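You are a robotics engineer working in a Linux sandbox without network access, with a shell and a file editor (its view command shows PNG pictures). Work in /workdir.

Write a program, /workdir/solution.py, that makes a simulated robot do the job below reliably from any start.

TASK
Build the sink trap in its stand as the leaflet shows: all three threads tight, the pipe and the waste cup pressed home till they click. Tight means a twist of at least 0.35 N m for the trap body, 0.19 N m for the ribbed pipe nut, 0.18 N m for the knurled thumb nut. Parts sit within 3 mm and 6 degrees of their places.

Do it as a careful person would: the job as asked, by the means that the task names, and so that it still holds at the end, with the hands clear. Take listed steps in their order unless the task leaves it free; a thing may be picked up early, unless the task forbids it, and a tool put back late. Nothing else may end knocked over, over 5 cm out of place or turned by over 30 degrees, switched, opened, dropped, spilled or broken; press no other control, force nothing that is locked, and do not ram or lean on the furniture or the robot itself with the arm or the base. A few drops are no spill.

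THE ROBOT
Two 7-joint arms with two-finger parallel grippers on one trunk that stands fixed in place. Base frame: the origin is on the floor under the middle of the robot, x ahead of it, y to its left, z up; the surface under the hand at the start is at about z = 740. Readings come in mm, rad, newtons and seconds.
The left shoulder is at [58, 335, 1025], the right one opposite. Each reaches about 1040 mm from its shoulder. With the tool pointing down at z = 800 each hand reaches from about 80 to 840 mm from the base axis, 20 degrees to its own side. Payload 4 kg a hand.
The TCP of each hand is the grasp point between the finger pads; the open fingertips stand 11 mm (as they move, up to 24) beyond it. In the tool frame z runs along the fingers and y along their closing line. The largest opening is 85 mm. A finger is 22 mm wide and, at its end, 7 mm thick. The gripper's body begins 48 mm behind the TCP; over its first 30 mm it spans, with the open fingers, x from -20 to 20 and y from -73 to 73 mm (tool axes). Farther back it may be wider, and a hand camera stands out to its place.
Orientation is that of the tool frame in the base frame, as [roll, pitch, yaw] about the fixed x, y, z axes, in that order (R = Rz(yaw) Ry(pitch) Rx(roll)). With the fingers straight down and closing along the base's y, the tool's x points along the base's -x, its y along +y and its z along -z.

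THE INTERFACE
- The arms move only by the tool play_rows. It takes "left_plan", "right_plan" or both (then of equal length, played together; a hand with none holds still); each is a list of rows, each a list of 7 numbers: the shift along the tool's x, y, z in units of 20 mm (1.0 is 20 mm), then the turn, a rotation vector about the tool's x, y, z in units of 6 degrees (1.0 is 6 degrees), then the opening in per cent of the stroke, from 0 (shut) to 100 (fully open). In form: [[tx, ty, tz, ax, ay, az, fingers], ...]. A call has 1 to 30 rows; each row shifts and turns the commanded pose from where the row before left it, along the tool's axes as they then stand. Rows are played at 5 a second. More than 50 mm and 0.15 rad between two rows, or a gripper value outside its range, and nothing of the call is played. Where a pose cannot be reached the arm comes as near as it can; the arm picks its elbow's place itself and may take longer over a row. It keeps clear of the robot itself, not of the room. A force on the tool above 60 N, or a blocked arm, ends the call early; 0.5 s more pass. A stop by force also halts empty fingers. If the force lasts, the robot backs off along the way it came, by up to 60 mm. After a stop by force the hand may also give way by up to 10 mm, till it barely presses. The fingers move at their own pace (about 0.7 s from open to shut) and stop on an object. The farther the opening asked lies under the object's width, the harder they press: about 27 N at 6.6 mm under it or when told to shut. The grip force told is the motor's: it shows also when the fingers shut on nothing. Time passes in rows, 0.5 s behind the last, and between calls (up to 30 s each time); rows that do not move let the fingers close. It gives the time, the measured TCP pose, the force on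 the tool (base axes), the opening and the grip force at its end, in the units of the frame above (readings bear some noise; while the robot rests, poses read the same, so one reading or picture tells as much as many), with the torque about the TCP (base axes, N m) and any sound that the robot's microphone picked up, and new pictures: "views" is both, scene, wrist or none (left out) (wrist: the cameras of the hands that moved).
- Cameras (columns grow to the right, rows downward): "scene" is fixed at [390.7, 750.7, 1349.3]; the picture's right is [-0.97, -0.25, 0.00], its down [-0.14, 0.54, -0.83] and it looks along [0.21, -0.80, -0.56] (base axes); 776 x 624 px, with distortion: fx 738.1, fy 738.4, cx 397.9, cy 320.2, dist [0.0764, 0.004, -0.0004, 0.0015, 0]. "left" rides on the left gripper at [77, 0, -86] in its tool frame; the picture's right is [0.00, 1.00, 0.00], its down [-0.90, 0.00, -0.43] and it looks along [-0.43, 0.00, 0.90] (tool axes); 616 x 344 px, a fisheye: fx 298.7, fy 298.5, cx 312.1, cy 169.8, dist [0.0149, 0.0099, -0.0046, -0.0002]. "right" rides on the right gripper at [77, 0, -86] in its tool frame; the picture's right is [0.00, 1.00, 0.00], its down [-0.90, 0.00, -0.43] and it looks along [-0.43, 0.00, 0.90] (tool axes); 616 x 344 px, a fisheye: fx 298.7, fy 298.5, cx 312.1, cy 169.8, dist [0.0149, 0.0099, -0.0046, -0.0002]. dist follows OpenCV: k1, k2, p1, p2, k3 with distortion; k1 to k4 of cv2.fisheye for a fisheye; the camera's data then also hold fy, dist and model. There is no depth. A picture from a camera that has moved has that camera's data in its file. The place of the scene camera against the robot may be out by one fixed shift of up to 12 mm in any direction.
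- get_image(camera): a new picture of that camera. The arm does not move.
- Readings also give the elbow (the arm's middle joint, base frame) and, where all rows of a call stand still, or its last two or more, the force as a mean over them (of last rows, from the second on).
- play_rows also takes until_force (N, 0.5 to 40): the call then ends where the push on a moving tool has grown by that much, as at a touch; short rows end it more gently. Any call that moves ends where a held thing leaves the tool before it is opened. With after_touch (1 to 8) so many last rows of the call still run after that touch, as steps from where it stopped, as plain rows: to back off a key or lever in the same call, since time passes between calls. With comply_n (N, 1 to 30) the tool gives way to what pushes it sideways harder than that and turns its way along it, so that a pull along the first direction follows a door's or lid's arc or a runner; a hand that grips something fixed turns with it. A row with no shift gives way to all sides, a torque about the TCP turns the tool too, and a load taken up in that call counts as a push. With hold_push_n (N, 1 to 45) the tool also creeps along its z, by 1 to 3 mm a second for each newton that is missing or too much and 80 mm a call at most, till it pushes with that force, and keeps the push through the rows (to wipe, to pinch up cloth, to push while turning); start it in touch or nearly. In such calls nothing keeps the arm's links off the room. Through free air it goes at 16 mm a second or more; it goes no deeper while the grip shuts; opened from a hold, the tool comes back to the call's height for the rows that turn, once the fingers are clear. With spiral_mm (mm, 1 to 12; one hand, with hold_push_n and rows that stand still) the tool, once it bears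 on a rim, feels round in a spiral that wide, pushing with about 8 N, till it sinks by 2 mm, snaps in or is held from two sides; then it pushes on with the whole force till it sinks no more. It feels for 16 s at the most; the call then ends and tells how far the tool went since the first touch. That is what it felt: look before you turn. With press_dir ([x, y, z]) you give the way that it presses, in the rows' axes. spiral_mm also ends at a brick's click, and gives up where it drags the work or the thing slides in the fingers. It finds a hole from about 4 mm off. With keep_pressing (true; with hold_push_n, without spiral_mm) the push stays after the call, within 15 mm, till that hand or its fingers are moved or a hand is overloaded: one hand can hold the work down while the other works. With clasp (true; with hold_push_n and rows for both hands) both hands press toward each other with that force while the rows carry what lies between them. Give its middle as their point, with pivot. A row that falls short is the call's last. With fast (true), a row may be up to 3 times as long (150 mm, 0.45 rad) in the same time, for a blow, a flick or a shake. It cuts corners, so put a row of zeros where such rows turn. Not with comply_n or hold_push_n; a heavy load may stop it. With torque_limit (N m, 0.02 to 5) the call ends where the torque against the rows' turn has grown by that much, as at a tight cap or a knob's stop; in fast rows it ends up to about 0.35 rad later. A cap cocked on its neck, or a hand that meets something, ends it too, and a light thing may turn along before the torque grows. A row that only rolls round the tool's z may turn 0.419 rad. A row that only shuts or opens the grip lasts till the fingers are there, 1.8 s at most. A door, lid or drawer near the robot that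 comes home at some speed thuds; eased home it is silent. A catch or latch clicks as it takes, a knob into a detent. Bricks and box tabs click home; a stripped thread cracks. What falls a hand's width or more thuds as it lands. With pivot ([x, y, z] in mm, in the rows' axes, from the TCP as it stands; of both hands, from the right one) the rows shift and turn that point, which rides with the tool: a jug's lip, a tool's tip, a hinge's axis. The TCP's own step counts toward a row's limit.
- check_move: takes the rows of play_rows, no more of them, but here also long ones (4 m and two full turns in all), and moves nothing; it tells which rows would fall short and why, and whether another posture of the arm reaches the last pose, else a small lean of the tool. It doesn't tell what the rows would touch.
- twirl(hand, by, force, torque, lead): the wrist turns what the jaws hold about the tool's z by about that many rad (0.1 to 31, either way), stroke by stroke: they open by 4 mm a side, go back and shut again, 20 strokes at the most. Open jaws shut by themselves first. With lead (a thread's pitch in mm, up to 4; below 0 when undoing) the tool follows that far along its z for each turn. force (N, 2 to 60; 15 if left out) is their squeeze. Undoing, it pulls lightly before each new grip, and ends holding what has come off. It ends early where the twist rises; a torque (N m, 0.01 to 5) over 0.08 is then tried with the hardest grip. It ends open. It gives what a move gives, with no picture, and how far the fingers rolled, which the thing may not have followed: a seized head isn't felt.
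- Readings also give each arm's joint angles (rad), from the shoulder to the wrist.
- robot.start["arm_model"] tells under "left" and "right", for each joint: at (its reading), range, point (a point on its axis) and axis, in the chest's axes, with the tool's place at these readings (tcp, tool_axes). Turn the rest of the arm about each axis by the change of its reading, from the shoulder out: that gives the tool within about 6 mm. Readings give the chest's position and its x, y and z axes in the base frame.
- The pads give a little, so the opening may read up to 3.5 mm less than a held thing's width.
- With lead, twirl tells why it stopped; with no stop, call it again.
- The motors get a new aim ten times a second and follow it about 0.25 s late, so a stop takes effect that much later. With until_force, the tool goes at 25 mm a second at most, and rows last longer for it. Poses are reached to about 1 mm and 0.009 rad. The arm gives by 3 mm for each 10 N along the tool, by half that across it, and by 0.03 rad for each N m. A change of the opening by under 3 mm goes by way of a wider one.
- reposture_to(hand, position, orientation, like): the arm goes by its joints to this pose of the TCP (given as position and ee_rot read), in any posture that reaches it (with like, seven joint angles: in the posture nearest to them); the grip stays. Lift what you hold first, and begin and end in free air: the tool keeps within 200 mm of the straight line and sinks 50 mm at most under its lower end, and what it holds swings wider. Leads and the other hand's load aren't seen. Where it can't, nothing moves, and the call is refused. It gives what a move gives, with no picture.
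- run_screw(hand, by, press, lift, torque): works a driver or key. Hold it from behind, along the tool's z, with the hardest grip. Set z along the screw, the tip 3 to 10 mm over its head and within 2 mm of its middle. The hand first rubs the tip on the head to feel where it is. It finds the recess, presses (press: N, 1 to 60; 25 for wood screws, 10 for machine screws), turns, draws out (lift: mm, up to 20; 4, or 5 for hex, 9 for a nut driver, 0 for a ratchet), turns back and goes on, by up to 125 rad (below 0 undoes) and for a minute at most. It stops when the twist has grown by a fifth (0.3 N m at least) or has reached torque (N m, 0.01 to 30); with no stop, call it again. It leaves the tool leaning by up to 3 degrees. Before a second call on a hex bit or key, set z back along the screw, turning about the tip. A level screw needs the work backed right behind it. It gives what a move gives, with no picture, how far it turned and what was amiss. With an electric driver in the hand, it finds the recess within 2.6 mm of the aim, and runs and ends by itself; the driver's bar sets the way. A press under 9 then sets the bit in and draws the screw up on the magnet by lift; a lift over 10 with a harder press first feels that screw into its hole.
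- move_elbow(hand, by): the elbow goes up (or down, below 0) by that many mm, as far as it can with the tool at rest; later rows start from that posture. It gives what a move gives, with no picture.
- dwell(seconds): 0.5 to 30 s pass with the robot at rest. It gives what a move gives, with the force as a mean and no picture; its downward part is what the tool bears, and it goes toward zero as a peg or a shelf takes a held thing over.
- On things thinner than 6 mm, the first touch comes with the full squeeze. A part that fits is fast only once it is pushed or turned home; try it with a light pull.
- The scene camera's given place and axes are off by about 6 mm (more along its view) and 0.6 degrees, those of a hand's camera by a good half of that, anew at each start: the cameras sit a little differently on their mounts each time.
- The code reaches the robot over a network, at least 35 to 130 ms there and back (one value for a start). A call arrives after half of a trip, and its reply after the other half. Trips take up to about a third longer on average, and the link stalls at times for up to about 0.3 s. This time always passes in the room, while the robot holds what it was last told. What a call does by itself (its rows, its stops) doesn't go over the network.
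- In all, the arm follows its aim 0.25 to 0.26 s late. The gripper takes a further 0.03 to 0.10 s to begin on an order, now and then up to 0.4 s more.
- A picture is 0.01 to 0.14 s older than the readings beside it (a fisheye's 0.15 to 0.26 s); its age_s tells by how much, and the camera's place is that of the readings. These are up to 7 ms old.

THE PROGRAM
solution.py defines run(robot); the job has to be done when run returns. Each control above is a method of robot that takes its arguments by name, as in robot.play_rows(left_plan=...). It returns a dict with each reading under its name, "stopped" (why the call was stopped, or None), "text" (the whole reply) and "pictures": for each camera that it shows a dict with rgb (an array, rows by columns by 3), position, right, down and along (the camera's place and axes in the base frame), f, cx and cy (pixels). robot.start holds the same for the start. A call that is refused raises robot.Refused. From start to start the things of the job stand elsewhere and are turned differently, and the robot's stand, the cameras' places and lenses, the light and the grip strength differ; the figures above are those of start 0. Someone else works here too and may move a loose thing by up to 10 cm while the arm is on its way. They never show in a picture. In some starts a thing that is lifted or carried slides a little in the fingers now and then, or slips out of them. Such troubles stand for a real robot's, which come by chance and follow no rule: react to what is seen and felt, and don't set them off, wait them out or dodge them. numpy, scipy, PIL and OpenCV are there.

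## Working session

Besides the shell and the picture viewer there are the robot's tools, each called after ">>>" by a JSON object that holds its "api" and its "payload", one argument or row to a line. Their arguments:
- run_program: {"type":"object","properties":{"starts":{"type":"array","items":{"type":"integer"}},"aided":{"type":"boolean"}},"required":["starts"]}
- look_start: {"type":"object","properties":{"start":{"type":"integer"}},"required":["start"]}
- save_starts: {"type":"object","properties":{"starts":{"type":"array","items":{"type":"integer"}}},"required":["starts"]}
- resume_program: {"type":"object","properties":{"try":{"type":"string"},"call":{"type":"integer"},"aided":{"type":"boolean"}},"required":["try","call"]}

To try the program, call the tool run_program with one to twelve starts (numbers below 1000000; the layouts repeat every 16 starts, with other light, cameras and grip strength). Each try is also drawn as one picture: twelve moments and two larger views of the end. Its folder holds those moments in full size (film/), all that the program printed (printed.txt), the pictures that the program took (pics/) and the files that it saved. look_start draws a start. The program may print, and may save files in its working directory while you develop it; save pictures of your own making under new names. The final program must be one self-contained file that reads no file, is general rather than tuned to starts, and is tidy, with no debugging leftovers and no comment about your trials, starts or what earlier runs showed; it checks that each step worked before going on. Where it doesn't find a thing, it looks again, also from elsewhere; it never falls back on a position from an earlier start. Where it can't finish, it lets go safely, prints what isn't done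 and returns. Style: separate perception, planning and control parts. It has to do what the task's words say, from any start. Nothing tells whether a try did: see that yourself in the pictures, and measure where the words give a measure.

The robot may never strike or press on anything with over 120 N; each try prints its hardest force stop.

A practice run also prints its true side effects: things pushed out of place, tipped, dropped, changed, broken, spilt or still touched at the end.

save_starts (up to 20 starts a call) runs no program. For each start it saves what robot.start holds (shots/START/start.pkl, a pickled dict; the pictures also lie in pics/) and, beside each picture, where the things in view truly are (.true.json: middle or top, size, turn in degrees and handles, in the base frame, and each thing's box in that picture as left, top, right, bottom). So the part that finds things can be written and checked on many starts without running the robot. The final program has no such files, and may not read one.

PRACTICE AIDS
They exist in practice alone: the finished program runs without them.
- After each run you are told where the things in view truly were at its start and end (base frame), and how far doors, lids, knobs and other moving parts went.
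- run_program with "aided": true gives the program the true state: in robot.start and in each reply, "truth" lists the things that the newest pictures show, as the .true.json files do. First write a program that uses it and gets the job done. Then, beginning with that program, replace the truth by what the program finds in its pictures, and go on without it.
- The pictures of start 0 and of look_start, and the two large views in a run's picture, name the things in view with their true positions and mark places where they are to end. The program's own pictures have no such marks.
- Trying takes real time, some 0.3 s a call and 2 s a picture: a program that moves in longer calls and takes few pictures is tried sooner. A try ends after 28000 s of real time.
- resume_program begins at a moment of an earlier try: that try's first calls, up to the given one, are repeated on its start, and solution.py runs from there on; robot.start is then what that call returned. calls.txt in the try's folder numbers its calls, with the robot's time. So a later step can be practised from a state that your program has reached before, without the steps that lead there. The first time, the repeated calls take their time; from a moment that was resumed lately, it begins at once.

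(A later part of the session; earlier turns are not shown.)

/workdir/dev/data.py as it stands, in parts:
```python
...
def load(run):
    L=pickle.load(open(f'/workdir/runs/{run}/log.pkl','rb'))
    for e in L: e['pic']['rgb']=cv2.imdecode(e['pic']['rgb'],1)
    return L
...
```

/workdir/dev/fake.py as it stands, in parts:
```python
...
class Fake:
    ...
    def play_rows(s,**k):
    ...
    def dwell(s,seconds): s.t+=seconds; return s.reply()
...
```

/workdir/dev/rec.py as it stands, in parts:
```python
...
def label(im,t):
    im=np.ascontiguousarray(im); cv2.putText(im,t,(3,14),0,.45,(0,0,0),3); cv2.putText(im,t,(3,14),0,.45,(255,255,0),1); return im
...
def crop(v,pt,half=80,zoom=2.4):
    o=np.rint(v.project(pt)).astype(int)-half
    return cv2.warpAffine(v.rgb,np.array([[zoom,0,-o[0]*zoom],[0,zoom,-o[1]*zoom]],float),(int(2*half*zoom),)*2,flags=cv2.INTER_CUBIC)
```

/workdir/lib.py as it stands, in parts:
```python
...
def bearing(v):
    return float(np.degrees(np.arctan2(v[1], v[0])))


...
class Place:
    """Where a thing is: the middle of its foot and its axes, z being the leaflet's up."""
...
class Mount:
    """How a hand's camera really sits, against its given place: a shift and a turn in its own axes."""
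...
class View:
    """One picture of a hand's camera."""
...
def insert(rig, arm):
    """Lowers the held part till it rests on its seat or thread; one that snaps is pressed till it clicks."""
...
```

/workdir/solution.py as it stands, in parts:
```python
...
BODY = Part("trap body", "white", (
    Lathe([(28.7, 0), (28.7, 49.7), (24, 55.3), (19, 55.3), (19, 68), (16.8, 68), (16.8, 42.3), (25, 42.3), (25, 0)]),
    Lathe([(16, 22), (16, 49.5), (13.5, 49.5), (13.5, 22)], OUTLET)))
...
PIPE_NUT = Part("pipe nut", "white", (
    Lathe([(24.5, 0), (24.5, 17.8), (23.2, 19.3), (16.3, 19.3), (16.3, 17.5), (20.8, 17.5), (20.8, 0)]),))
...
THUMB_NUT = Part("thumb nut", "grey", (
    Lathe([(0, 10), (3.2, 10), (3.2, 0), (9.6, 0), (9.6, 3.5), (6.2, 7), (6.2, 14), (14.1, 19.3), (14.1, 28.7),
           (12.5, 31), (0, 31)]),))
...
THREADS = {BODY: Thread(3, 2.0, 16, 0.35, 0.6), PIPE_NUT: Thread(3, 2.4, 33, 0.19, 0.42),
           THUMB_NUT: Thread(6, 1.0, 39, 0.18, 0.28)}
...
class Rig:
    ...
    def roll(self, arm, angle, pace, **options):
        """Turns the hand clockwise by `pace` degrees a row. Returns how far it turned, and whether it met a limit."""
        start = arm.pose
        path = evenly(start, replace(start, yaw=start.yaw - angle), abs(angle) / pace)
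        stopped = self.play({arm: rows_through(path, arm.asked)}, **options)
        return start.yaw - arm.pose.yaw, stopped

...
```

```bash
cd /workdir; echo; grep -n -B1 -A1 "stroke" runs/055_start128/trace.txt | cut -c1-260 | grep -v "^--" | head -90
```

```text
95- 268 #152   shut 39.2 30.2 [ 0.1 -0.3  0.2] [ 0.1 -0.1 -0. ] []
96: 276 #153   stroke 275/275 False dz -1.5 [-2.   0.5  3.5] [0.  0.1 0. ] 39.2 [] 
97- 286 #159   shut 38.8 30.7 [ 0.2 -1.   1.8] [ 0.   0.  -0.1] []
98: 294 #160   stroke 268/269 False dz -1.4 [-1.2  1.2  2. ] [0.  0.1 0.1] 38.8 [] 
99- 302 #164   shut 38.9 30.8 [-0.2 -0.6  0.4] [ 0.  0. -0.] []
100: 310 #165   stroke 265/264 False dz -1.5 [-1.6 -0.1  3.1] [-0.  0.  0.] 38.9 [] 
101- 319 #170   shut 38.4 30.5 [ 0.4 -0.2  3.3] [-0.2 -0.  -0. ] []
102: 325 #171   stroke 231/231 False dz -1.4 [-1.9  0.1  2.3] [-0.2  0.2  0.1] 38.4 [] 
103- 329 #175   upright trap body [ 0.7  0.8 -0. ] yaw 0.5 edges 0.72
105- 344 #181   shut 56.5 30.7 [-2.4 -1.9  0.9] [ 0.1 -0.1  0. ] []
106: 349 #182   stroke 47/90 True dz -0.6 [ 0.2 -0.1  0.6] [-0.  -0.1 -0.1] 56.5 [] 
107- 368 #189   turning left 0
205- 629 #350   shut 48.9 30.9 [-0.1 -0.3  0.3] [-0.  0. -0.] ['heard']
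206: 637 #351   stroke 275/275 False dz -2.0 [-2.7  0.5  2.2] [0.  0.4 0. ] 48.9 ['heard'] 
207- 649 #359   shut 48.6 29.8 [-0.4  0.8 -0.4] [ 0.  0. -0.] ['heard']
208: 657 #360   stroke 273/273 False dz -1.9 [-3.1 -0.1  3.1] [0.  0.4 0. ] 48.6 ['heard'] 
209- 669 #368   shut 48.9 30.5 [ 0.1 -0.9 -0.4] [-0.  0.  0.] ['heard']
210: 676 #369   stroke 265/264 False dz -1.7 [-2.1 -0.7  1.9] [0.  0.4 0. ] 48.9 ['heard'] 
211- 688 #376   shut 48.6 30.6 [0.  0.  0.3] [-0.1  0.1  0.1] ['heard']
212: 694 #377   stroke 209/209 False dz -1.5 [-2.4 -0.9  2.1] [-0.2  0.2  0. ] 48.6 ['heard'] 
213- 702 #381   shut 48.8 30.7 [-0.5  0.4  2.7] [-0.   0.1  0. ] ['heard']
214: 708 #382   stroke 90/90 False dz -0.4 [-3.  -1.5  2.8] [-0.1  0.2  0. ] 48.8 ['heard'] 
215- 716 #388   shut 48.6 31.1 [-0.2 -0.1 -0.1] [-0. -0.  0.] ['heard']
216: 720 #389   stroke 43/90 True dz -0.4 [-0.3 -0.2  0.2] [ 0.   0.1 -0.2] 48.6 ['heard'] 
217- 738 #396   turning left 0
303- 952 #532   shut 27.8 30.8 [-0.1 -1.2  0.9] [-0.1 -0.  -0. ] ['heard', 'heard']
304: 960 #533   stroke 275/275 False dz -0.9 [-1.8  0.1  2.5] [ 0.1  0.1 -0. ] 27.8 ['heard', 'heard'] 
305- 970 #538   shut 27.5 30.6 [-0.6 -2.3  0.2] [-0.1 -0.   0. ] ['heard', 'heard']
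306: 977 #539   stroke 275/275 False dz -1.0 [-2.6 -0.6  2.6] [0.1 0.1 0. ] 27.5 ['heard', 'heard'] 
307- 989 #547   shut 28.3 31.0 [-0.7 -0.6 -0.7] [0. 0. 0.] ['heard', 'heard']
308: 997 #548   stroke 276/275 False dz -0.8 [-2.1  1.9  2.9] [-0.   0.1  0. ] 28.3 ['heard', 'heard'] 
309-1007 #555   shut 27.9 30.2 [-0.6 -0.1  2.1] [-0.1  0.   0. ] ['heard', 'heard']
310:1015 #556   stroke 276/275 False dz -1.0 [-2.4 -0.9  3.6] [ 0.1  0.3 -0. ] 27.9 ['heard', 'heard'] 
311-1024 #561   shut 27.4 30.7 [-0.4 -0.4  0. ] [-0.1  0.   0. ] ['heard', 'heard']
312:1032 #562   stroke 275/275 False dz -0.7 [-2.2 -0.4  3.3] [-0.1  0.   0. ] 27.4 ['heard', 'heard'] 
313-1043 #569   shut 27.8 30.9 [-0.5 -1.7  0.7] [-0.  0.  0.] ['heard', 'heard']
314:1050 #570   stroke 275/275 False dz -0.8 [-2.7 -0.7  2.6] [0.  0.2 0. ] 27.8 ['heard', 'heard'] 
315-1062 #578   shut 28.1 30.7 [-0.1 -2.4  1.2] [-0.1 -0.   0. ] ['heard', 'heard']
316:1070 #579   stroke 275/275 False dz -1.0 [-2.1  0.   2. ] [ 0.1  0.1 -0. ] 28.1 ['heard', 'heard'] 
317-1082 #587   shut 27.9 30.6 [-0.6 -1.5  1.7] [-0.1 -0.   0. ] ['heard', 'heard']
318:1087 #588   stroke 169/170 False dz -0.5 [-3.5 -1.5  2.5] [-0.1  0.1 -0. ] 27.9 ['heard', 'heard'] 
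319-1094 #592   shut 27.4 30.7 [-0.4 -1.2  1.6] [-0.1  0.  -0. ] ['heard', 'heard']
320:1102 #593   stroke 77/90 True dz -0.3 [-0.3 -0.3  0. ] [ 0.  -0.  -0.1] 27.4 ['heard', 'heard'] 
321-1120 #600   turning left 0
```

```bash
cd /workdir; grep "stroke.*True" runs/055_start136/trace.txt | cut -c1-120; grep "stroke.*True" runs/055_start142/trace.txt | cut -c1-120
cat > w/probe.py <<'EOF'
import numpy as np
NAMES = ['trap bowl', 'trap body', 'ribbed pipe nut', 'waste cup', 'knurled thumb nut']
def yaws(robot):
    t = {}
    for cam in ('scene', 'left', 'right'):
        t.update({x['name']: x for x in robot.get_image(camera=cam).get('truth') or []})
    return {n: t[n]['yaw'] for n in NAMES if n in t}
def run(robot):
    w = float(robot.start['right_opening'])
    asked = 0.35 if w > 53 else 0.19 if w > 40 else 0.18
    print('opening', w, 'asked', asked, yaws(robot))
    for back in (True, False):
        if back:
            robot.play_rows(right_plan=[[0] * 6 + [min(100, (w + 12) / .85)]])
            robot.play_rows(right_plan=[[0, 0, 0, 0, 0, -1, min(100, (w + 12) / .85)]] * 3)
            robot.play_rows(right_plan=[[0] * 7])
            print('regripped', yaws(robot))
        y0 = robot.dwell(seconds=0.5)
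        r = robot.play_rows(right_plan=[[0, 0, 0, 0, 0, 1 / 6, 0]] * 25, torque_limit=asked)
        print('stopped:', r['stopped'], '| hand turned %.1f' % np.degrees(y0['right_ee_rot'][2] - r['right_ee_rot'][2]), '| mz', y0['right_moment'][2], r['right_moment'][2], yaws(robot))
EOF
cp w/probe.py solution.py
```

```text
 337 #175   stroke 68/90 True dz -0.9 [-0.2 -0.1  1. ] [ 0.1 -0.1 -0.1] 56.1 [] 
 706 #384   stroke 89/90 True dz -1.3 [-0.4 -0.4  0. ] [ 0. -0.  0.] 48.3 ['heard'] 
1086 #578   stroke 54/90 True dz -1.1 [-0.4 -1.3  1.8] [-0.1  0.1 -0.1] 27.8 ['heard', 'heard'] 
 333 #171   stroke 46/90 True dz -0.2 [1.2 0.  0.4] [ 0.   0.  -0.1] 56.8 [] 
 609 #316   stroke 61/90 True dz -0.3 [0.1 0.7 1.1] [-0. -0. -0.] 48.9 ['heard'] 
1037 #558   stroke 75/90 True dz -0.2 [ 0.6 -0.2  0.6] [-0.1  0.  -0.2] 28.1 ['heard', 'heard', 'heard', 'heard', 'snap'
```

>>> {"api": "resume_program", "payload": {
  "try": "055_start136",
  "call": 175,
  "aided": true
}}

```text
start 136: the program ran to its end; ended at 346 s after 19 calls; force stops 0; side effects: trap bowl is still touched; trap seal is still touched; trap body is still touched; picture: runs/057_start136/film.png
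truly, at the start (base frame, mm): trap stand middle [608.0, 34.0, 769.0], turned -95.0 degrees; trap bowl middle [768.0, -50.0, 778.0], turned -131.0 degrees; bowl seal middle [705.0, 170.0, 756.0], turned -90.0 degrees; pipe seal middle [745.0, -140.0, 757.0], turned -90.0 degrees; sink gasket middle [650.0, -260.0, 756.0], turned -90.0 degrees; steel waste flange middle [566.0, -354.0, 754.0], turned -167.0 degrees; trap body middle [466.0, 109.0, 776.0], turned 172.0 degrees; inlet pipe middle [447.0, 249.0, 755.0], turned 88.0 degrees; ribbed pipe nut middle [374.0, -43.0, 749.0], turned -57.0 degrees; waste cup middle [786.0, -338.0, 771.0], turned 90.0 degrees; knurled thumb nut middle [796.0, -126.0, 762.0], turned 13.0 degrees; green drying board middle [655.0, 10.0, 747.0], turned -90.0 degrees
truly, at the end (base frame, mm): trap stand middle [588.0, 1.0, 769.0], turned -90.0 degrees; trap bowl middle [588.0, 1.0, 798.0], turned -121.0 degrees; bowl seal middle [588.0, 0.0, 819.0], turned -111.0 degrees; pipe seal middle [745.0, -140.0, 757.0], turned -90.0 degrees; sink gasket middle [650.0, -260.0, 756.0], turned -90.0 degrees; steel waste flange middle [566.0, -354.0, 754.0], turned -167.0 degrees; trap body middle [578.0, 4.0, 855.0], turned 162.0 degrees; ribbed pipe nut middle [374.0, -43.0, 749.0], turned -57.0 degrees; waste cup middle [786.0, -338.0, 771.0], turned 90.0 degrees; knurled thumb nut middle [796.0, -126.0, 762.0], turned 13.0 degrees; green drying board middle [655.0, 10.0, 747.0], turned -90.0 degrees; sink trap leaflet middle [938.0, 25.0, 873.0], turned -92.0 degrees
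opening 56.0 asked 0.35 {'trap bowl': -120.0, 'trap body': 164.0, 'ribbed pipe nut': -57.0, 'waste cup': 90.0, 'knurled thumb nut': 13.0}
regripped {'trap bowl': -120.0, 'trap body': 164.0, 'ribbed pipe nut': -57.0, 'waste cup': 90.0, 'knurled thumb nut': 13.0}
stopped: stopped in row 3 (right hand): the torque grew by the amount asked; the commanded pose is now the measured one | hand turned 0.8 | mz -0.03 -0.07 {'trap bowl': -121.0, 'trap body': 163.0, 'ribbed pipe nut': -57.0, 'waste cup': 90.0, 'knurled thumb nut': 13.0}
stopped: stopped in row 3 (right hand): the torque grew by the amount asked; the commanded pose is now the measured one | hand turned 0.7 | mz 0.05 -0.01 {'trap bowl': -121.0, 'trap body': 162.0, 'ribbed pipe nut': -57.0, 'waste cup': 90.0, 'knurled thumb nut': 13.0}
```

>>> {"api": "resume_program", "payload": {
  "try": "055_start136",
  "call": 384,
  "aided": true
}}

```text
start 136: the program ran to its end; ended at 715 s after 19 calls; force stops 0; side effects: trap bowl is still touched; picture: runs/058_start136/film.png
truly, at the start (base frame, mm): trap stand middle [608.0, 34.0, 769.0], turned -95.0 degrees; trap bowl middle [768.0, -50.0, 778.0], turned -131.0 degrees; bowl seal middle [705.0, 170.0, 756.0], turned -90.0 degrees; pipe seal middle [745.0, -140.0, 757.0], turned -90.0 degrees; sink gasket middle [650.0, -260.0, 756.0], turned -90.0 degrees; steel waste flange middle [566.0, -354.0, 754.0], turned -167.0 degrees; trap body middle [466.0, 109.0, 776.0], turned 172.0 degrees; inlet pipe middle [447.0, 249.0, 755.0], turned 88.0 degrees; ribbed pipe nut middle [374.0, -43.0, 749.0], turned -57.0 degrees; waste cup middle [786.0, -338.0, 771.0], turned 90.0 degrees; knurled thumb nut middle [796.0, -126.0, 762.0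], turned 13.0 degrees; green drying board middle [655.0, 10.0, 747.0], turned -90.0 degrees
truly, at the end (base frame, mm): trap stand middle [589.0, 0.0, 769.0], turned -90.0 degrees; trap bowl middle [589.0, 0.0, 798.0], turned 166.0 degrees; bowl seal middle [589.0, 0.0, 819.0], turned 176.0 degrees; pipe seal middle [590.0, 1.0, 941.0], turned 0.0 degrees; sink gasket middle [650.0, -260.0, 756.0], turned -90.0 degrees; steel waste flange middle [566.0, -354.0, 754.0], turned -167.0 degrees; trap body middle [590.0, 11.0, 855.0], turned 90.0 degrees; inlet pipe middle [589.0, 0.0, 906.0], turned 180.0 degrees; ribbed pipe nut middle [374.0, -43.0, 749.0], turned -57.0 degrees; waste cup middle [786.0, -338.0, 771.0], turned 90.0 degrees; knurled thumb nut middle [796.0, -126.0, 762.0], turned 13.0 degrees; green drying board middle [655.0, 10.0, 747.0], turned -90.0 degrees; sink trap leaflet middle [938.0, 25.0, 873.0], turned -92.0 degrees
opening 0.0 asked 0.18 {'trap bowl': 166.0, 'trap body': 90.0, 'ribbed pipe nut': -57.0, 'waste cup': 90.0, 'knurled thumb nut': 13.0}
regripped {'trap bowl': 166.0, 'trap body': 90.0, 'ribbed pipe nut': -57.0, 'waste cup': 90.0, 'knurled thumb nut': 13.0}
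stopped: None | hand turned 25.1 | mz -0.01 0.02 {'trap bowl': 166.0, 'trap body': 90.0, 'ribbed pipe nut': -57.0, 'waste cup': 90.0, 'knurled thumb nut': 13.0}
stopped: None | hand turned 25.1 | mz -0.03 0.0 {'trap bowl': 166.0, 'trap body': 90.0, 'ribbed pipe nut': -57.0, 'waste cup': 90.0, 'knurled thumb nut': 13.0}
```

>>> {"api": "resume_program", "payload": {
  "try": "055_start136",
  "call": 578,
  "aided": true
}}

```text
start 136: the program ran to its end; ended at 1078 s after 19 calls; force stops 1, the hardest at 60 N; side effects: trap ring is still touched; picture: runs/059_start136/film.png
truly, at the start (base frame, mm): trap stand middle [608.0, 34.0, 769.0], turned -95.0 degrees; trap bowl middle [768.0, -50.0, 778.0], turned -131.0 degrees; bowl seal middle [705.0, 170.0, 756.0], turned -90.0 degrees; pipe seal middle [745.0, -140.0, 757.0], turned -90.0 degrees; sink gasket middle [650.0, -260.0, 756.0], turned -90.0 degrees; steel waste flange middle [566.0, -354.0, 754.0], turned -167.0 degrees; trap body middle [466.0, 109.0, 776.0], turned 172.0 degrees; inlet pipe middle [447.0, 249.0, 755.0], turned 88.0 degrees; ribbed pipe nut middle [374.0, -43.0, 749.0], turned -57.0 degrees; waste cup middle [786.0, -338.0, 771.0], turned 90.0 degrees; knurled thumb nut middle [796.0, -126.0, 762.0], turned 13.0 degrees; green drying board middle [655.0, 10.0, 747.0], turned -90.0 degrees
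truly, at the end (base frame, mm): trap stand middle [589.0, 0.0, 769.0], turned -90.0 degrees; trap bowl middle [591.0, 0.0, 799.0], turned 164.0 degrees; bowl seal middle [592.0, -1.0, 821.0], turned 174.0 degrees; pipe seal middle [602.0, -3.0, 940.0], turned -11.0 degrees; sink gasket middle [650.0, -260.0, 756.0], turned -90.0 degrees; steel waste flange middle [566.0, -354.0, 754.0], turned -167.0 degrees; trap body middle [594.0, 9.0, 857.0], turned 88.0 degrees; inlet pipe middle [597.0, -3.0, 906.0], turned 178.0 degrees; ribbed pipe nut middle [374.0, -43.0, 749.0], turned -57.0 degrees; waste cup middle [786.0, -338.0, 771.0], turned 90.0 degrees; knurled thumb nut middle [796.0, -126.0, 762.0], turned 13.0 degrees; green drying board middle [655.0, 10.0, 747.0], turned -90.0 degrees; sink trap leaflet middle [938.0, 25.0, 873.0], turned -92.0 degrees
opening 0.0 asked 0.18 {'trap bowl': 164.0, 'trap body': 88.0, 'ribbed pipe nut': -57.0, 'waste cup': 90.0, 'knurled thumb nut': 13.0}
regripped {'trap bowl': 164.0, 'trap body': 88.0, 'ribbed pipe nut': -57.0, 'waste cup': 90.0, 'knurled thumb nut': 13.0}
stopped: stopped in row 1 (right hand): the held thing left the tool; the commanded pose is now the measured one | hand turned 0.0 | mz 0.02 -0.01 {'trap bowl': 164.0, 'trap body': 88.0, 'ribbed pipe nut': -57.0, 'waste cup': 90.0, 'knurled thumb nut': 13.0}
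stopped: None | hand turned 25.0 | mz -0.04 0.03 {'trap bowl': 164.0, 'trap body': 88.0, 'ribbed pipe nut': -57.0, 'waste cup': 90.0, 'knurled thumb nut': 13.0}
```

```bash
cd /workdir; cp w/sol_056.py solution.py; cat >> solution.py <<'EOF'


_twist_home = twist_home
PAIRS = {BODY: ('trap body', 'trap bowl'), PIPE_NUT: ('ribbed pipe nut', 'trap body'), THUMB_NUT: ('knurled thumb nut', 'waste cup')}


def twist_home(rig, arm, part):
    def relative():
        t = {}
        for cam in ('scene', 'left', 'right'):
            t.update({x['name']: x for x in rig.robot.get_image(camera=cam).get('truth') or []})
        a, b = PAIRS[part]
        return (t[a]['yaw'] if a in t else None, t[b]['yaw'] if b in t else None)
    tight = _twist_home(rig, arm, part)
    before, out = relative(), []
    for _ in range(2):
        turned, stopped = rig.roll(arm, 25, 1, torque_limit=THREADS[part].tight)
        out.append('%.1f %s' % (turned, stopped))
    print('probe', part.name, 'at', THREADS[part].tight, 'hand turned, limit met:', out, 'true yaws', before, '->', relative())
    return tight
EOF
python -c "import solution"
```

```text
(no output)
```

>>> {"api": "run_program", "payload": {
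  "starts": [148,150,153,156],
  "aided": true
}}

```text
start 148: the program ran to its end; ended at 1055 s after 573 calls; force stops 0; side effects: none; picture: runs/060_start148/film.png
truly, at the start (base frame, mm): trap stand middle [559.0, -164.0, 769.0], turned 84.0 degrees; trap bowl middle [720.0, -40.0, 778.0], turned 6.0 degrees; bowl seal middle [657.0, 128.0, 756.0], turned -91.0 degrees; pipe seal middle [693.0, -183.0, 757.0], turned -91.0 degrees; sink gasket middle [597.0, -302.0, 756.0], turned -91.0 degrees; steel waste flange middle [467.0, -339.0, 754.0], turned -104.0 degrees; trap body middle [540.0, 193.0, 781.0], turned -22.0 degrees; inlet pipe middle [710.0, 230.0, 786.0], turned -153.0 degrees; ribbed pipe nut middle [435.0, 28.0, 754.0], turned 168.0 degrees; waste cup middle [705.0, -390.0, 771.0], turned -22.0 degrees; knurled thumb nut middle [541.0, -368.0, 762.0], turned 70.0 degrees; green drying board middle [605.0, -32.0, 747.0], turned -91.0 degrees
truly, at the end (base frame, mm): trap stand middle [560.0, 1.0, 769.0], turned 90.0 degrees; trap bowl middle [559.0, 0.0, 798.0], turned -42.0 degrees; bowl seal middle [559.0, 0.0, 819.0], turned -156.0 degrees; sink gasket middle [559.0, 0.0, 970.0], turned -64.0 degrees; steel waste flange middle [559.0, 1.0, 967.0], turned -74.0 degrees; trap body middle [559.0, -10.0, 855.0], turned -90.0 degrees; inlet pipe middle [559.0, 0.0, 904.0], turned -168.0 degrees; ribbed pipe nut middle [559.0, 0.0, 890.0], turned 98.0 degrees; waste cup middle [559.0, 0.0, 951.0], turned 8.0 degrees; knurled thumb nut middle [559.0, 0.0, 978.0], turned 88.0 degrees; linen tray middle [570.0, 690.0, 754.0], turned -90.0 degrees
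probe trap body at 0.35 hand turned, limit met: ['1.3 True', '0.7 True'] true yaws (-44.0, 4.0) -> (-46.0, 2.0)
probe pipe nut at 0.19 hand turned, limit met: ['0.7 True', '0.7 True'] true yaws (99.0, -90.0) -> (97.0, -91.0)
probe thumb nut at 0.18 hand turned, limit met: ['0.6 True', '0.7 True'] true yaws (87.0, 6.0) -> (85.0, 5.0)
The trap is built.

start 150: the program ran to its end; ended at 1026 s after 540 calls; force stops 0; side effects: none; picture: runs/060_start150/film.png
truly, at the start (base frame, mm): trap stand middle [742.0, 282.0, 769.0], turned -49.0 degrees; trap bowl middle [527.0, 98.0, 778.0], turned -43.0 degrees; bowl seal middle [705.0, 120.0, 756.0], turned -90.0 degrees; pipe seal middle [745.0, -190.0, 757.0], turned -90.0 degrees; sink gasket middle [650.0, -310.0, 756.0], turned -90.0 degrees; steel waste flange middle [413.0, -157.0, 748.0], turned -102.0 degrees; trap body middle [578.0, 319.0, 781.0], turned -141.0 degrees; inlet pipe middle [773.0, -74.0, 786.0], turned 17.0 degrees; ribbed pipe nut middle [791.0, 79.0, 756.0], turned 134.0 degrees; waste cup middle [563.0, -129.0, 771.0], turned 76.0 degrees; knurled thumb nut middle [644.0, 7.0, 762.0], turned -114.0 degrees; green drying board middle [655.0, -40.0, 747.0], turned -90.0 degrees
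truly, at the end (base frame, mm): trap stand middle [426.0, -14.0, 762.0], turned -90.0 degrees; trap bowl middle [427.0, -14.0, 791.0], turned -110.0 degrees; bowl seal middle [427.0, -14.0, 812.0], turned 155.0 degrees; sink gasket middle [427.0, -14.0, 963.0], turned -48.0 degrees; steel waste flange middle [427.0, -14.0, 960.0], turned -87.0 degrees; trap body middle [427.0, -4.0, 848.0], turned 87.0 degrees; inlet pipe middle [427.0, -14.0, 897.0], turned 29.0 degrees; ribbed pipe nut middle [427.0, -14.0, 883.0], turned 88.0 degrees; waste cup middle [427.0, -14.0, 944.0], turned 45.0 degrees; knurled thumb nut middle [427.0, -14.0, 971.0], turned -112.0 degrees
probe trap body at 0.35 hand turned, limit met: ['1.2 True', '1.0 True'] true yaws (170.0, -27.0) -> (168.0, -29.0)
probe pipe nut at 0.19 hand turned, limit met: ['0.9 True', '0.7 True'] true yaws (90.0, 89.0) -> (88.0, 87.0)
probe thumb nut at 0.18 hand turned, limit met: ['0.6 True', '0.5 True'] true yaws (-111.0, 46.0) -> (-112.0, 45.0)
The trap is built.

start 153: the program ran to its end; ended at 1123 s after 626 calls; force stops 0; side effects: none; picture: runs/060_start153/film.png
truly, at the start (base frame, mm): trap stand middle [451.0, -63.0, 766.0], turned 178.0 degrees; trap bowl middle [766.0, 333.0, 778.0], turned -170.0 degrees; bowl seal middle [705.0, 120.0, 756.0], turned -90.0 degrees; pipe seal middle [745.0, -190.0, 757.0], turned -90.0 degrees; sink gasket middle [650.0, -310.0, 756.0], turned -90.0 degrees; steel waste flange middle [613.0, -179.0, 754.0], turned -116.0 degrees; trap body middle [569.0, 299.0, 781.0], turned -170.0 degrees; inlet pipe middle [807.0, 23.0, 786.0], turned 100.0 degrees; ribbed pipe nut middle [628.0, 88.0, 756.0], turned 64.0 degrees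; waste cup middle [696.0, -398.0, 771.0], turned -16.0 degrees; knurled thumb nut middle [781.0, -243.0, 762.0], turned -25.0 degrees; green drying board middle [655.0, -40.0, 747.0], turned -90.0 degrees
truly, at the end (base frame, mm): trap stand middle [558.0, -30.0, 769.0], turned 90.0 degrees; trap bowl middle [559.0, -30.0, 798.0], turned 96.0 degrees; bowl seal middle [559.0, -30.0, 819.0], turned 173.0 degrees; sink gasket middle [559.0, -30.0, 970.0], turned -61.0 degrees; steel waste flange middle [559.0, -30.0, 967.0], turned -98.0 degrees; trap body middle [559.0, -20.0, 855.0], turned 89.0 degrees; inlet pipe middle [559.0, -30.0, 904.0], turned 100.0 degrees; ribbed pipe nut middle [559.0, -30.0, 890.0], turned -71.0 degrees; waste cup middle [559.0, -30.0, 951.0], turned 16.0 degrees; knurled thumb nut middle [559.0, -30.0, 978.0], turned -20.0 degrees
probe trap body at 0.35 hand turned, limit met: ['1.1 True', '0.7 True'] true yaws (154.0, 161.0) -> (152.0, 159.0)
probe pipe nut at 0.19 hand turned, limit met: ['0.8 True', '0.6 True'] true yaws (-73.0, 88.0) -> (-74.0, 87.0)
probe thumb nut at 0.18 hand turned, limit met: ['0.7 True', '0.7 True'] true yaws (-23.0, 13.0) -> (-24.0, 12.0)
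The trap is built.

start 156: the program ran to its end; ended at 1000 s after 545 calls; force stops 0; side effects: none; picture: runs/060_start156/film.png
truly, at the start (base frame, mm): trap stand middle [623.0, -88.0, 769.0], turned 171.0 degrees; trap bowl middle [410.0, 17.0, 771.0], turned -147.0 degrees; bowl seal middle [705.0, 120.0, 756.0], turned -90.0 degrees; pipe seal middle [745.0, -190.0, 757.0], turned -90.0 degrees; sink gasket middle [650.0, -310.0, 756.0], turned -90.0 degrees; steel waste flange middle [434.0, -109.0, 748.0], turned 103.0 degrees; trap body middle [780.0, 294.0, 781.0], turned -174.0 degrees; inlet pipe middle [632.0, 117.0, 786.0], turned 137.0 degrees; ribbed pipe nut middle [444.0, -255.0, 749.0], turned 131.0 degrees; waste cup middle [777.0, -52.0, 771.0], turned 40.0 degrees; knurled thumb nut middle [512.0, -213.0, 762.0], turned 175.0 degrees; green drying board middle [655.0, -40.0, 747.0], turned -90.0 degrees
truly, at the end (base frame, mm): trap stand middle [559.0, -16.0, 769.0], turned 90.0 degrees; trap bowl middle [559.0, -16.0, 798.0], turned 161.0 degrees; bowl seal middle [559.0, -15.0, 819.0], turned -180.0 degrees; pipe seal middle [558.0, -14.0, 940.0], turned -59.0 degrees; sink gasket middle [650.0, -310.0, 756.0], turned -90.0 degrees; steel waste flange middle [434.0, -109.0, 748.0], turned 103.0 degrees; trap body middle [560.0, -5.0, 855.0], turned 88.0 degrees; inlet pipe middle [559.0, -16.0, 904.0], turned 121.0 degrees; ribbed pipe nut middle [444.0, -255.0, 749.0], turned 131.0 degrees; waste cup middle [777.0, -52.0, 771.0], turned 40.0 degrees; knurled thumb nut middle [512.0, -213.0, 762.0], turned 175.0 degrees
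probe trap body at 0.35 hand turned, limit met: ['1.3 True', '0.8 True'] true yaws (144.0, -144.0) -> (142.0, -146.0)
While trying to put on the pipe seal: the pipe seal hangs on the rim.
While trying to put on the pipe seal: the pipe seal cannot be gripped where it lies.
While trying to put on the pipe seal: the pipe seal is nowhere to be seen.
While trying to put on the pipe seal: the pipe seal is nowhere to be seen.
While trying to put on the pipe seal: the pipe seal is nowhere to be seen.
While trying to put on the pipe seal: the pipe seal is nowhere to be seen.
While trying to put on the pipe seal: the pipe seal is nowhere to be seen.
Not done: put on the pipe seal; put on the pipe nut; tighten the pipe nut; put on the waste cup; put on the sink gasket; put on the waste flange; put on the thumb nut; tighten the thumb nut; turn the outlet along the stand; press the snaps home
```

```bash
cd /workdir; cp w/sol_056.py solution.py; cmp solution.py final.py && echo restored
```

```text
restored
```

```bash
cd /workdir; R=runs/060_start156; ls $R/pics | grep png | tr '\n' ' '; echo; awk '$2>380 && $2<560' $R/calls.txt | tr '\n' ';' | cut -c1-3000
```

```text
000_left.png 000_right.png 000_scene.png 006_left.png 007_right.png 010_left.png 011_right.png 014_left.png 015_right.png 017_left.png 018_right.png 023_left.png 024_right.png 026_left.png 027_right.png 030_left.png 031_right.png 033_left.png 034_right.png 037_left.png 038_right.png 040_left.png 041_right.png 045_right.png 048_right.png 057_right.png 066_left.png 068_left.png 081_left.png 093_left.png 095_left.png 105_left.png 112_left.png 127_left.png 129_left.png 131_left.png 138_left.png 162_right.png 204_right.png 211_scene.png 212_left.png 213_right.png 216_scene.png 217_left.png 218_right.png 229_right.png 237_right.png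 241_left.png 243_left.png 250_left.png 264_right.png 266_right.png 279_right.png 285_right.png 302_right.png 314_right.png 323_right.png 332_right.png 342_right.png 353_right.png 362_right.png 364_right.png 366_left.png 367_right.png 369_left.png 370_right.png 373_left.png 374_right.png 376_left.png 377_right.png 380_left.png 381_right.png 383_left.png 384_right.png 386_left.png 387_right.png 389_left.png 390_right.png 393_left.png 394_right.png 403_left.png 404_right.png 406_left.png 407_right.png 412_left.png 413_right.png 415_left.png 416_right.png 419_left.png 420_right.png 422_left.png 423_right.png 425_left.png 426_right.png 428_left.png 429_right.png 432_left.png 433_right.png 442_left.png 443_right.png 445_left.png 446_right.png 450_left.png 451_right.png 456_left.png 457_right.png 460_left.png 461_right.png 463_left.png 464_right.png 466_left.png 467_right.png 469_left.png 470_right.png 473_left.png 474_right.png 483_left.png 484_right.png 486_left.png 487_right.png 489_left.png 490_right.png 492_left.png 493_right.png 496_left.png 497_right.png 499_left.png 500_right.png 502_left.png 503_right.png 505_left.png 506_right.png 510_left.png 511_right.png 519_left.png 520_right.png 522_left.png 523_right.png 528_left.png 529_right.png 533_left.png 534_right.png 537_left.png 538_right.png 540_left.png 541_right.png 543_left.png 544_right.png 546_left.png 547_right.png 550_left.png 551_right.png 560_left.png 561_right.png 563_left.png 564_right.png 566_left.png 567_right.png 569_left.png 570_right.png 573_left.png 574_right.png 576_left.png 577_right.png 579_left.png 580_right.png 582_left.png 583_right.png 586_left.png 587_right.png 
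198 384.1 s play_rows;199 385.9 s play_rows;200 386.9 s play_rows;201 389.3 s play_rows;202 390.3 s play_rows;203 391.1 s play_rows;204 395.0 s play_rows;205 395.0 s get_image;206 400.0 s play_rows;207 403.0 s play_rows;208 403.1 s get_image;209 404.5 s play_rows;210 404.6 s get_image;211 406.5 s play_rows;212 409.5 s play_rows;213 410.5 s play_rows;214 411.7 s play_rows;215 412.6 s play_rows;216 415.3 s play_rows;217 415.4 s get_image;218 418.0 s play_rows;219 419.0 s play_rows;220 420.0 s play_rows;221 421.0 s play_rows;222 422.0 s play_rows;223 423.0 s play_rows;224 427.3 s play_rows;225 429.5 s play_rows;226 430.5 s play_rows;227 431.5 s play_rows;228 435.8 s play_rows;229 439.0 s play_rows;230 439.1 s get_image;231 440.6 s play_rows;232 440.6 s get_image;233 442.9 s play_rows;234 443.9 s play_rows;235 446.9 s play_rows;236 447.9 s play_rows;237 448.9 s play_rows;238 449.9 s play_rows;239 450.9 s play_rows;240 451.8 s play_rows;241 453.0 s play_rows;242 454.6 s play_rows;243 458.8 s play_rows;244 458.9 s get_image;245 460.2 s play_rows;246 461.2 s play_rows;247 462.2 s play_rows;248 463.2 s play_rows;249 464.4 s play_rows;250 464.5 s get_image;251 466.1 s play_rows;252 467.1 s play_rows;253 468.1 s play_rows;254 469.1 s play_rows;255 470.1 s play_rows;256 471.3 s play_rows;257 472.3 s play_rows;258 473.3 s play_rows;259 474.3 s play_rows;260 475.2 s play_rows;261 476.4 s play_rows;262 477.6 s dwell;263 478.6 s play_rows;264 479.4 s play_rows;265 480.8 s play_rows;266 480.8 s get_image;267 482.5 s play_rows;268 483.5 s play_rows;269 484.5 s play_rows;270 485.5 s play_rows;271 486.5 s play_rows;272 487.4 s play_rows;273 490.5 s play_rows;274 491.3 s play_rows;275 492.3 s play_rows;276 493.1 s play_rows;277 494.3 s play_rows;278 494.4 s get_image;279 496.1 s play_rows;280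 497.2 s play_rows;281 500.3 s play_rows;282 501.1 s play_rows;283 502.1 s play_rows;284 502.9 s play_rows;285 504.1 s play_rows;286 504.1 s get_image;287 505.5 s play_rows;288 506.5 s play_rows;289 507.5 s play_rows;290 510.6 s play_rows;291 511.5 s play_rows;292 512.5 s play_rows;293 513.3 s play_rows;294 514.5 s play_rows;295 514.5 s get_image;296 517.3 s play_rows;297 518.3 s play_rows;298 519.3 s play_rows;299 521.6 s play_rows;300 522.4 s play_rows;301 523.4 s play_rows;302 524.2 s play_rows;303 525.4 s play_rows;304 525.5 s get_image;305 529.2 s play_rows;306 530.2 s play_rows;307 531.2 s play_rows;308 532.1 s play_rows;309 533.1 s play_rows;310 536.3 s play_rows;311 537.1 s play_rows;312 538.1 s play_rows;313 539.0 s play_rows;314 540.2 s play_rows;315 540.3 s get_image;316 543.4 s dwell;317 544.4 s play_rows;318 545.4 s play_rows;319 548.2 s play_rows;320 549.4 s play_rows;321 550.1 s play_rows;
```

View /workdir/runs/060_start156/film.png

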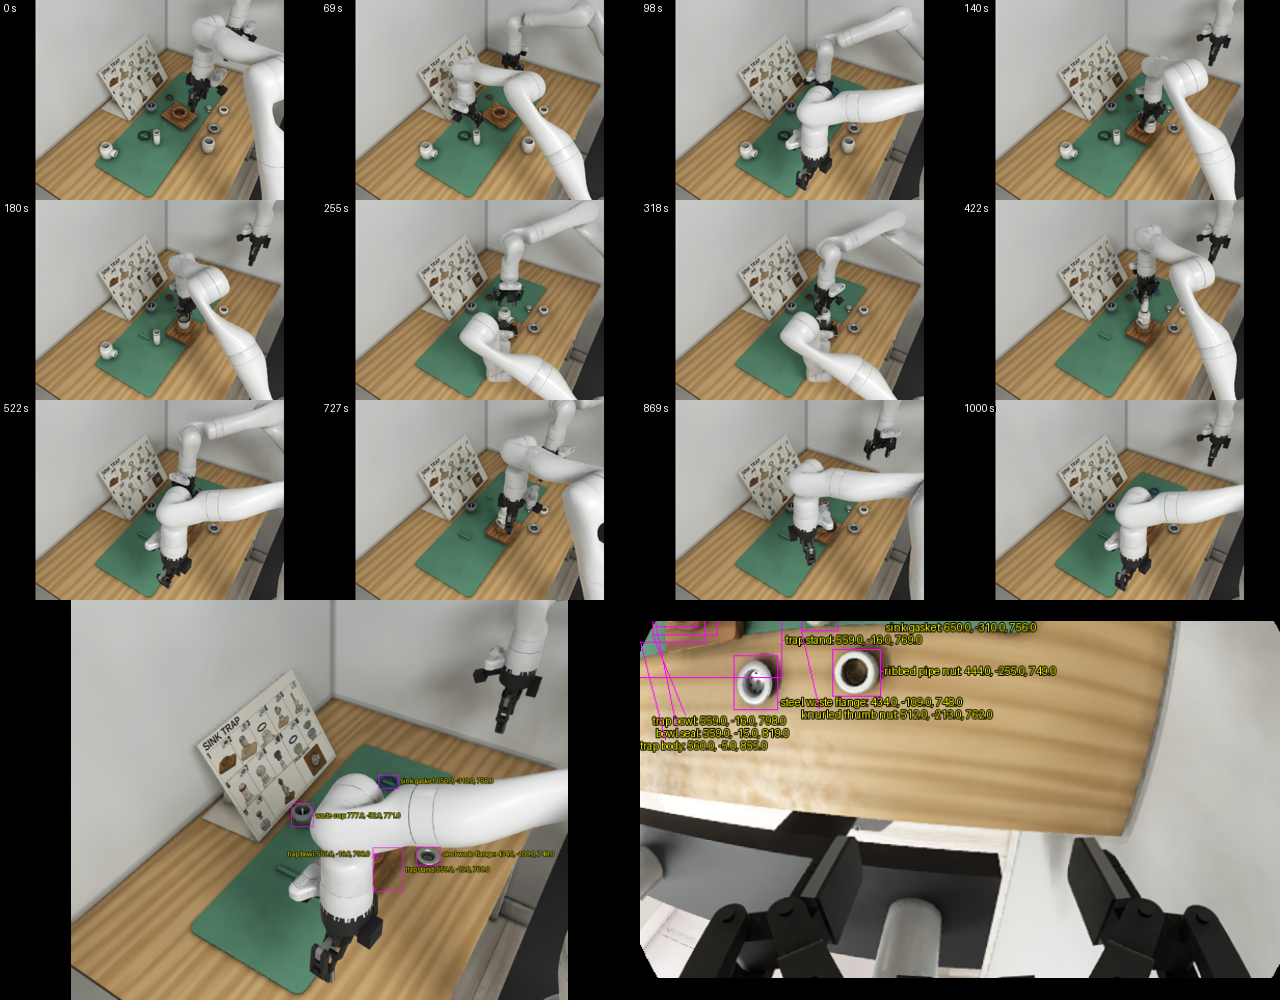

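```bash
cd /workdir; cat > w/x4.py <<'EOF'
import sys; sys.path.insert(0,'/workdir/dev')
from rec import *
import json
R='/workdir/runs/060_start156/pics/'
def view(n):
    d=json.load(open(R+n+'.json')); d['rgb']=cv2.imread(R+n+'.png')[...,::-1].copy()
    cam=np.array([d['right'],d['down'],d['along']]).T
    local=np.array([[0,1,0],[-.9,0,-.43],[-.43,0,.9]]).T; Rt=Rotation.from_matrix(cam@local.T).as_matrix()
    return View(d,Mount(),Place(np.array(d['position'])-Rt@[77,0,-86],Rt),34)
if __name__=='__main__':
  tiles=[]
  for n in ['285_right','302_right','314_right','323_right','332_right','342_right','353_right','362_right']:
    v=view(n); tiles.append(label(crop(v,np.array([559,-16,935.]),70,2.6),n+' yaw %.0f'%bearing(v.given.p-[559,-16,0])))
  cv2.imwrite('/workdir/w/x4.png',np.vstack([np.hstack(tiles[:4]),np.hstack(tiles[4:])])[...,::-1])
EOF
python w/x4.py; grep -h "seal pipe seal\|tamp pipe seal\|PRINT.*pipe seal" runs/04[89]_*/trace.txt runs/053_*/trace.txt runs/055_*/trace.txt 2>/dev/null | wc -l; for r in runs/048_* runs/053_* runs/055_*; do echo "$(basename $r): $(grep -h "seal pipe seal\|tamp pipe seal\|PRINT.*pipe seal" $r/trace.txt | sed -E 's/^ *[0-9]+ #[0-9]+ +//; s/seal pipe seal /S /; s/tamp pipe seal ([-0-9.]{3,5})[0-9e-]* \[[^]]*\] ([0-9.]+)/TAMP \1 o\2/' | tr '\n' ';')"; done | cut -c1-330
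```

```text
71
048_start100: S 0.78 t16 z47 | 0.78 t16 z47 | 0.77 t15 z47 |;TAMP 41.87 o34.2;S 0.76 t16 z47 | 0.78 t17 z48 | 0.78 t19 z49 |;TAMP 42.17 o34.2;PRINT While trying to put on the pipe seal: a move was stopped: stopped in row 1 (right hand): the held thing left the tool; the commanded pose is now the measured one.;S 0.67 t9 z45 | 0.7
048_start101: S 0.91 t0 z-0 | 0.88 t7 z1 | 0.88 t7 z0 |;
048_start103: S 0.84 t0 z-0 | 0.82 t7 z1 | 0.82 t7 z1 |;
048_start104: S 0.64 t9 z45 | 0.71 t14 z46 | 0.71 t11 z45 |;TAMP -0.32 o34.6;S 0.82 t1 z0 | 0.81 t8 z1 | 0.80 t7 z1 |;
048_start105: S 0.85 t1 z-0 | 0.83 t8 z1 | 0.82 t8 z3 |;
048_start106: S 0.87 t1 z0 | 0.85 t7 z1 | 0.83 t7 z1 |;
048_start107: S 0.71 t8 z47 | 0.74 t14 z47 | 0.72 t8 z47 |;TAMP -0.22 o34.3;S 0.88 t1 z0 | 0.83 t7 z1 | 0.81 t7 z1 |;
048_start109: S 0.88 t0 z0 | 0.84 t7 z1 | 0.84 t7 z1 |;
048_start110: S 0.84 t1 z0 | 0.82 t8 z1 | 0.80 t7 z1 |;
048_start96: S 0.91 t1 z0 | 0.90 t8 z1 | 0.88 t7 z1 |;
048_start97: S 0.75 t13 z48 | 0.77 t8 z47 | 0.76 t8 z48 |;TAMP -0.12 o34.3;S 0.85 t0 z0 | 0.83 t8 z1 | 0.81 t8 z1 |;
048_start98: S 0.68 t13 z49 | 0.71 t7 z50 | 0.69 t8 z48 |;TAMP 47.77 o34.7;S 0.75 t6 z47 | 0.75 t6 z47 | 0.74 t7 z47 |;TAMP -0.12 o33.8;S 0.85 t1 z0 | 0.78 t8 z1 | 0.76 t8 z1 |;
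053_start80: 
053_start81: PRINT ok pipe seal;
053_start82: 
053_start83: PRINT ok pipe seal;
053_start84: 
053_start86: 
053_start87: 
053_start88: 
053_start90: PRINT regain pipe seal: the pipe seal is nowhere to be seen.;PRINT LOST pipe seal;
053_start92: 
053_start93: 
053_start95: 
055_start128: S 0.78 t7 z49 | 0.79 t7 z49 | 0.78 t7 z49 |;TAMP -0.22 o34.0;S 0.87 t1 z0 | 0.84 t8 z3 | 0.80 t8 z5 |;
055_start129: S 0.67 t10 z46 | 0.70 t9 z45 | 0.68 t16 z48 |;TAMP 42.67 o34.6;PRINT While trying to put on the pipe seal: a move was stopped: stopped in row 1 (right hand): the held thing left the tool; the commanded pose is now the measured one.;S 0.57 t7 z45 | 0.59 t8 z45 | 0.56 t7 z45 |;TAMP -0.02 o33.6;S 0.81 t1 z0 | 0.83 t8 
055_start130: S 0.72 t7 z46 | 0.79 t14 z46 | 0.77 t9 z45 |;TAMP -0.02 o34.0;S 0.90 t1 z0 | 0.80 t8 z5 | 0.78 t9 z8 |;
055_start131: S 0.86 t0 z0 | 0.85 t8 z3 | 0.85 t8 z3 |;
055_start132: S 0.87 t1 z0 | 0.73 t8 z11 | 0.72 t8 z11 |;
055_start134: S 0.83 t7 z49 | 0.84 t7 z49 | 0.83 t7 z49 |;TAMP 0.070 o34.4;S 0.90 t0 z0 | 0.89 t7 z1 | 0.89 t7 z1 |;
055_start135: S 0.89 t0 z0 | 0.84 t7 z1 | 0.83 t8 z1 |;
055_start136: S 0.75 t13 z48 | 0.79 t7 z49 | 0.78 t7 z49 |;TAMP -0.02 o34.2;S 0.90 t1 z0 | 0.86 t7 z1 | 0.85 t7 z1 |;
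055_start137: S 0.85 t0 z0 | 0.81 t8 z1 | 0.81 t7 z1 |;
055_start138: S 0.64 t10 z48 | 0.76 t16 z49 | 0.73 t15 z48 |;TAMP 40.47 o35.1;PRINT While trying to put on the pipe seal: a move was stopped: stopped in row 3 (right hand): the held thing left the tool; the commanded pose is now the measured one.;seal pipe seal;seal pipe seal;seal pipe seal;PRINT While trying to put on the pipe 
055_start141: PRINT While trying to put on the pipe seal: the pipe seal was not gripped well.;S 0.84 t1 z0 | 0.85 t7 z1 | 0.83 t7 z1 |;
055_start142: S 0.87 t1 z0 | 0.82 t6 z1 | 0.81 t6 z1 |;
```

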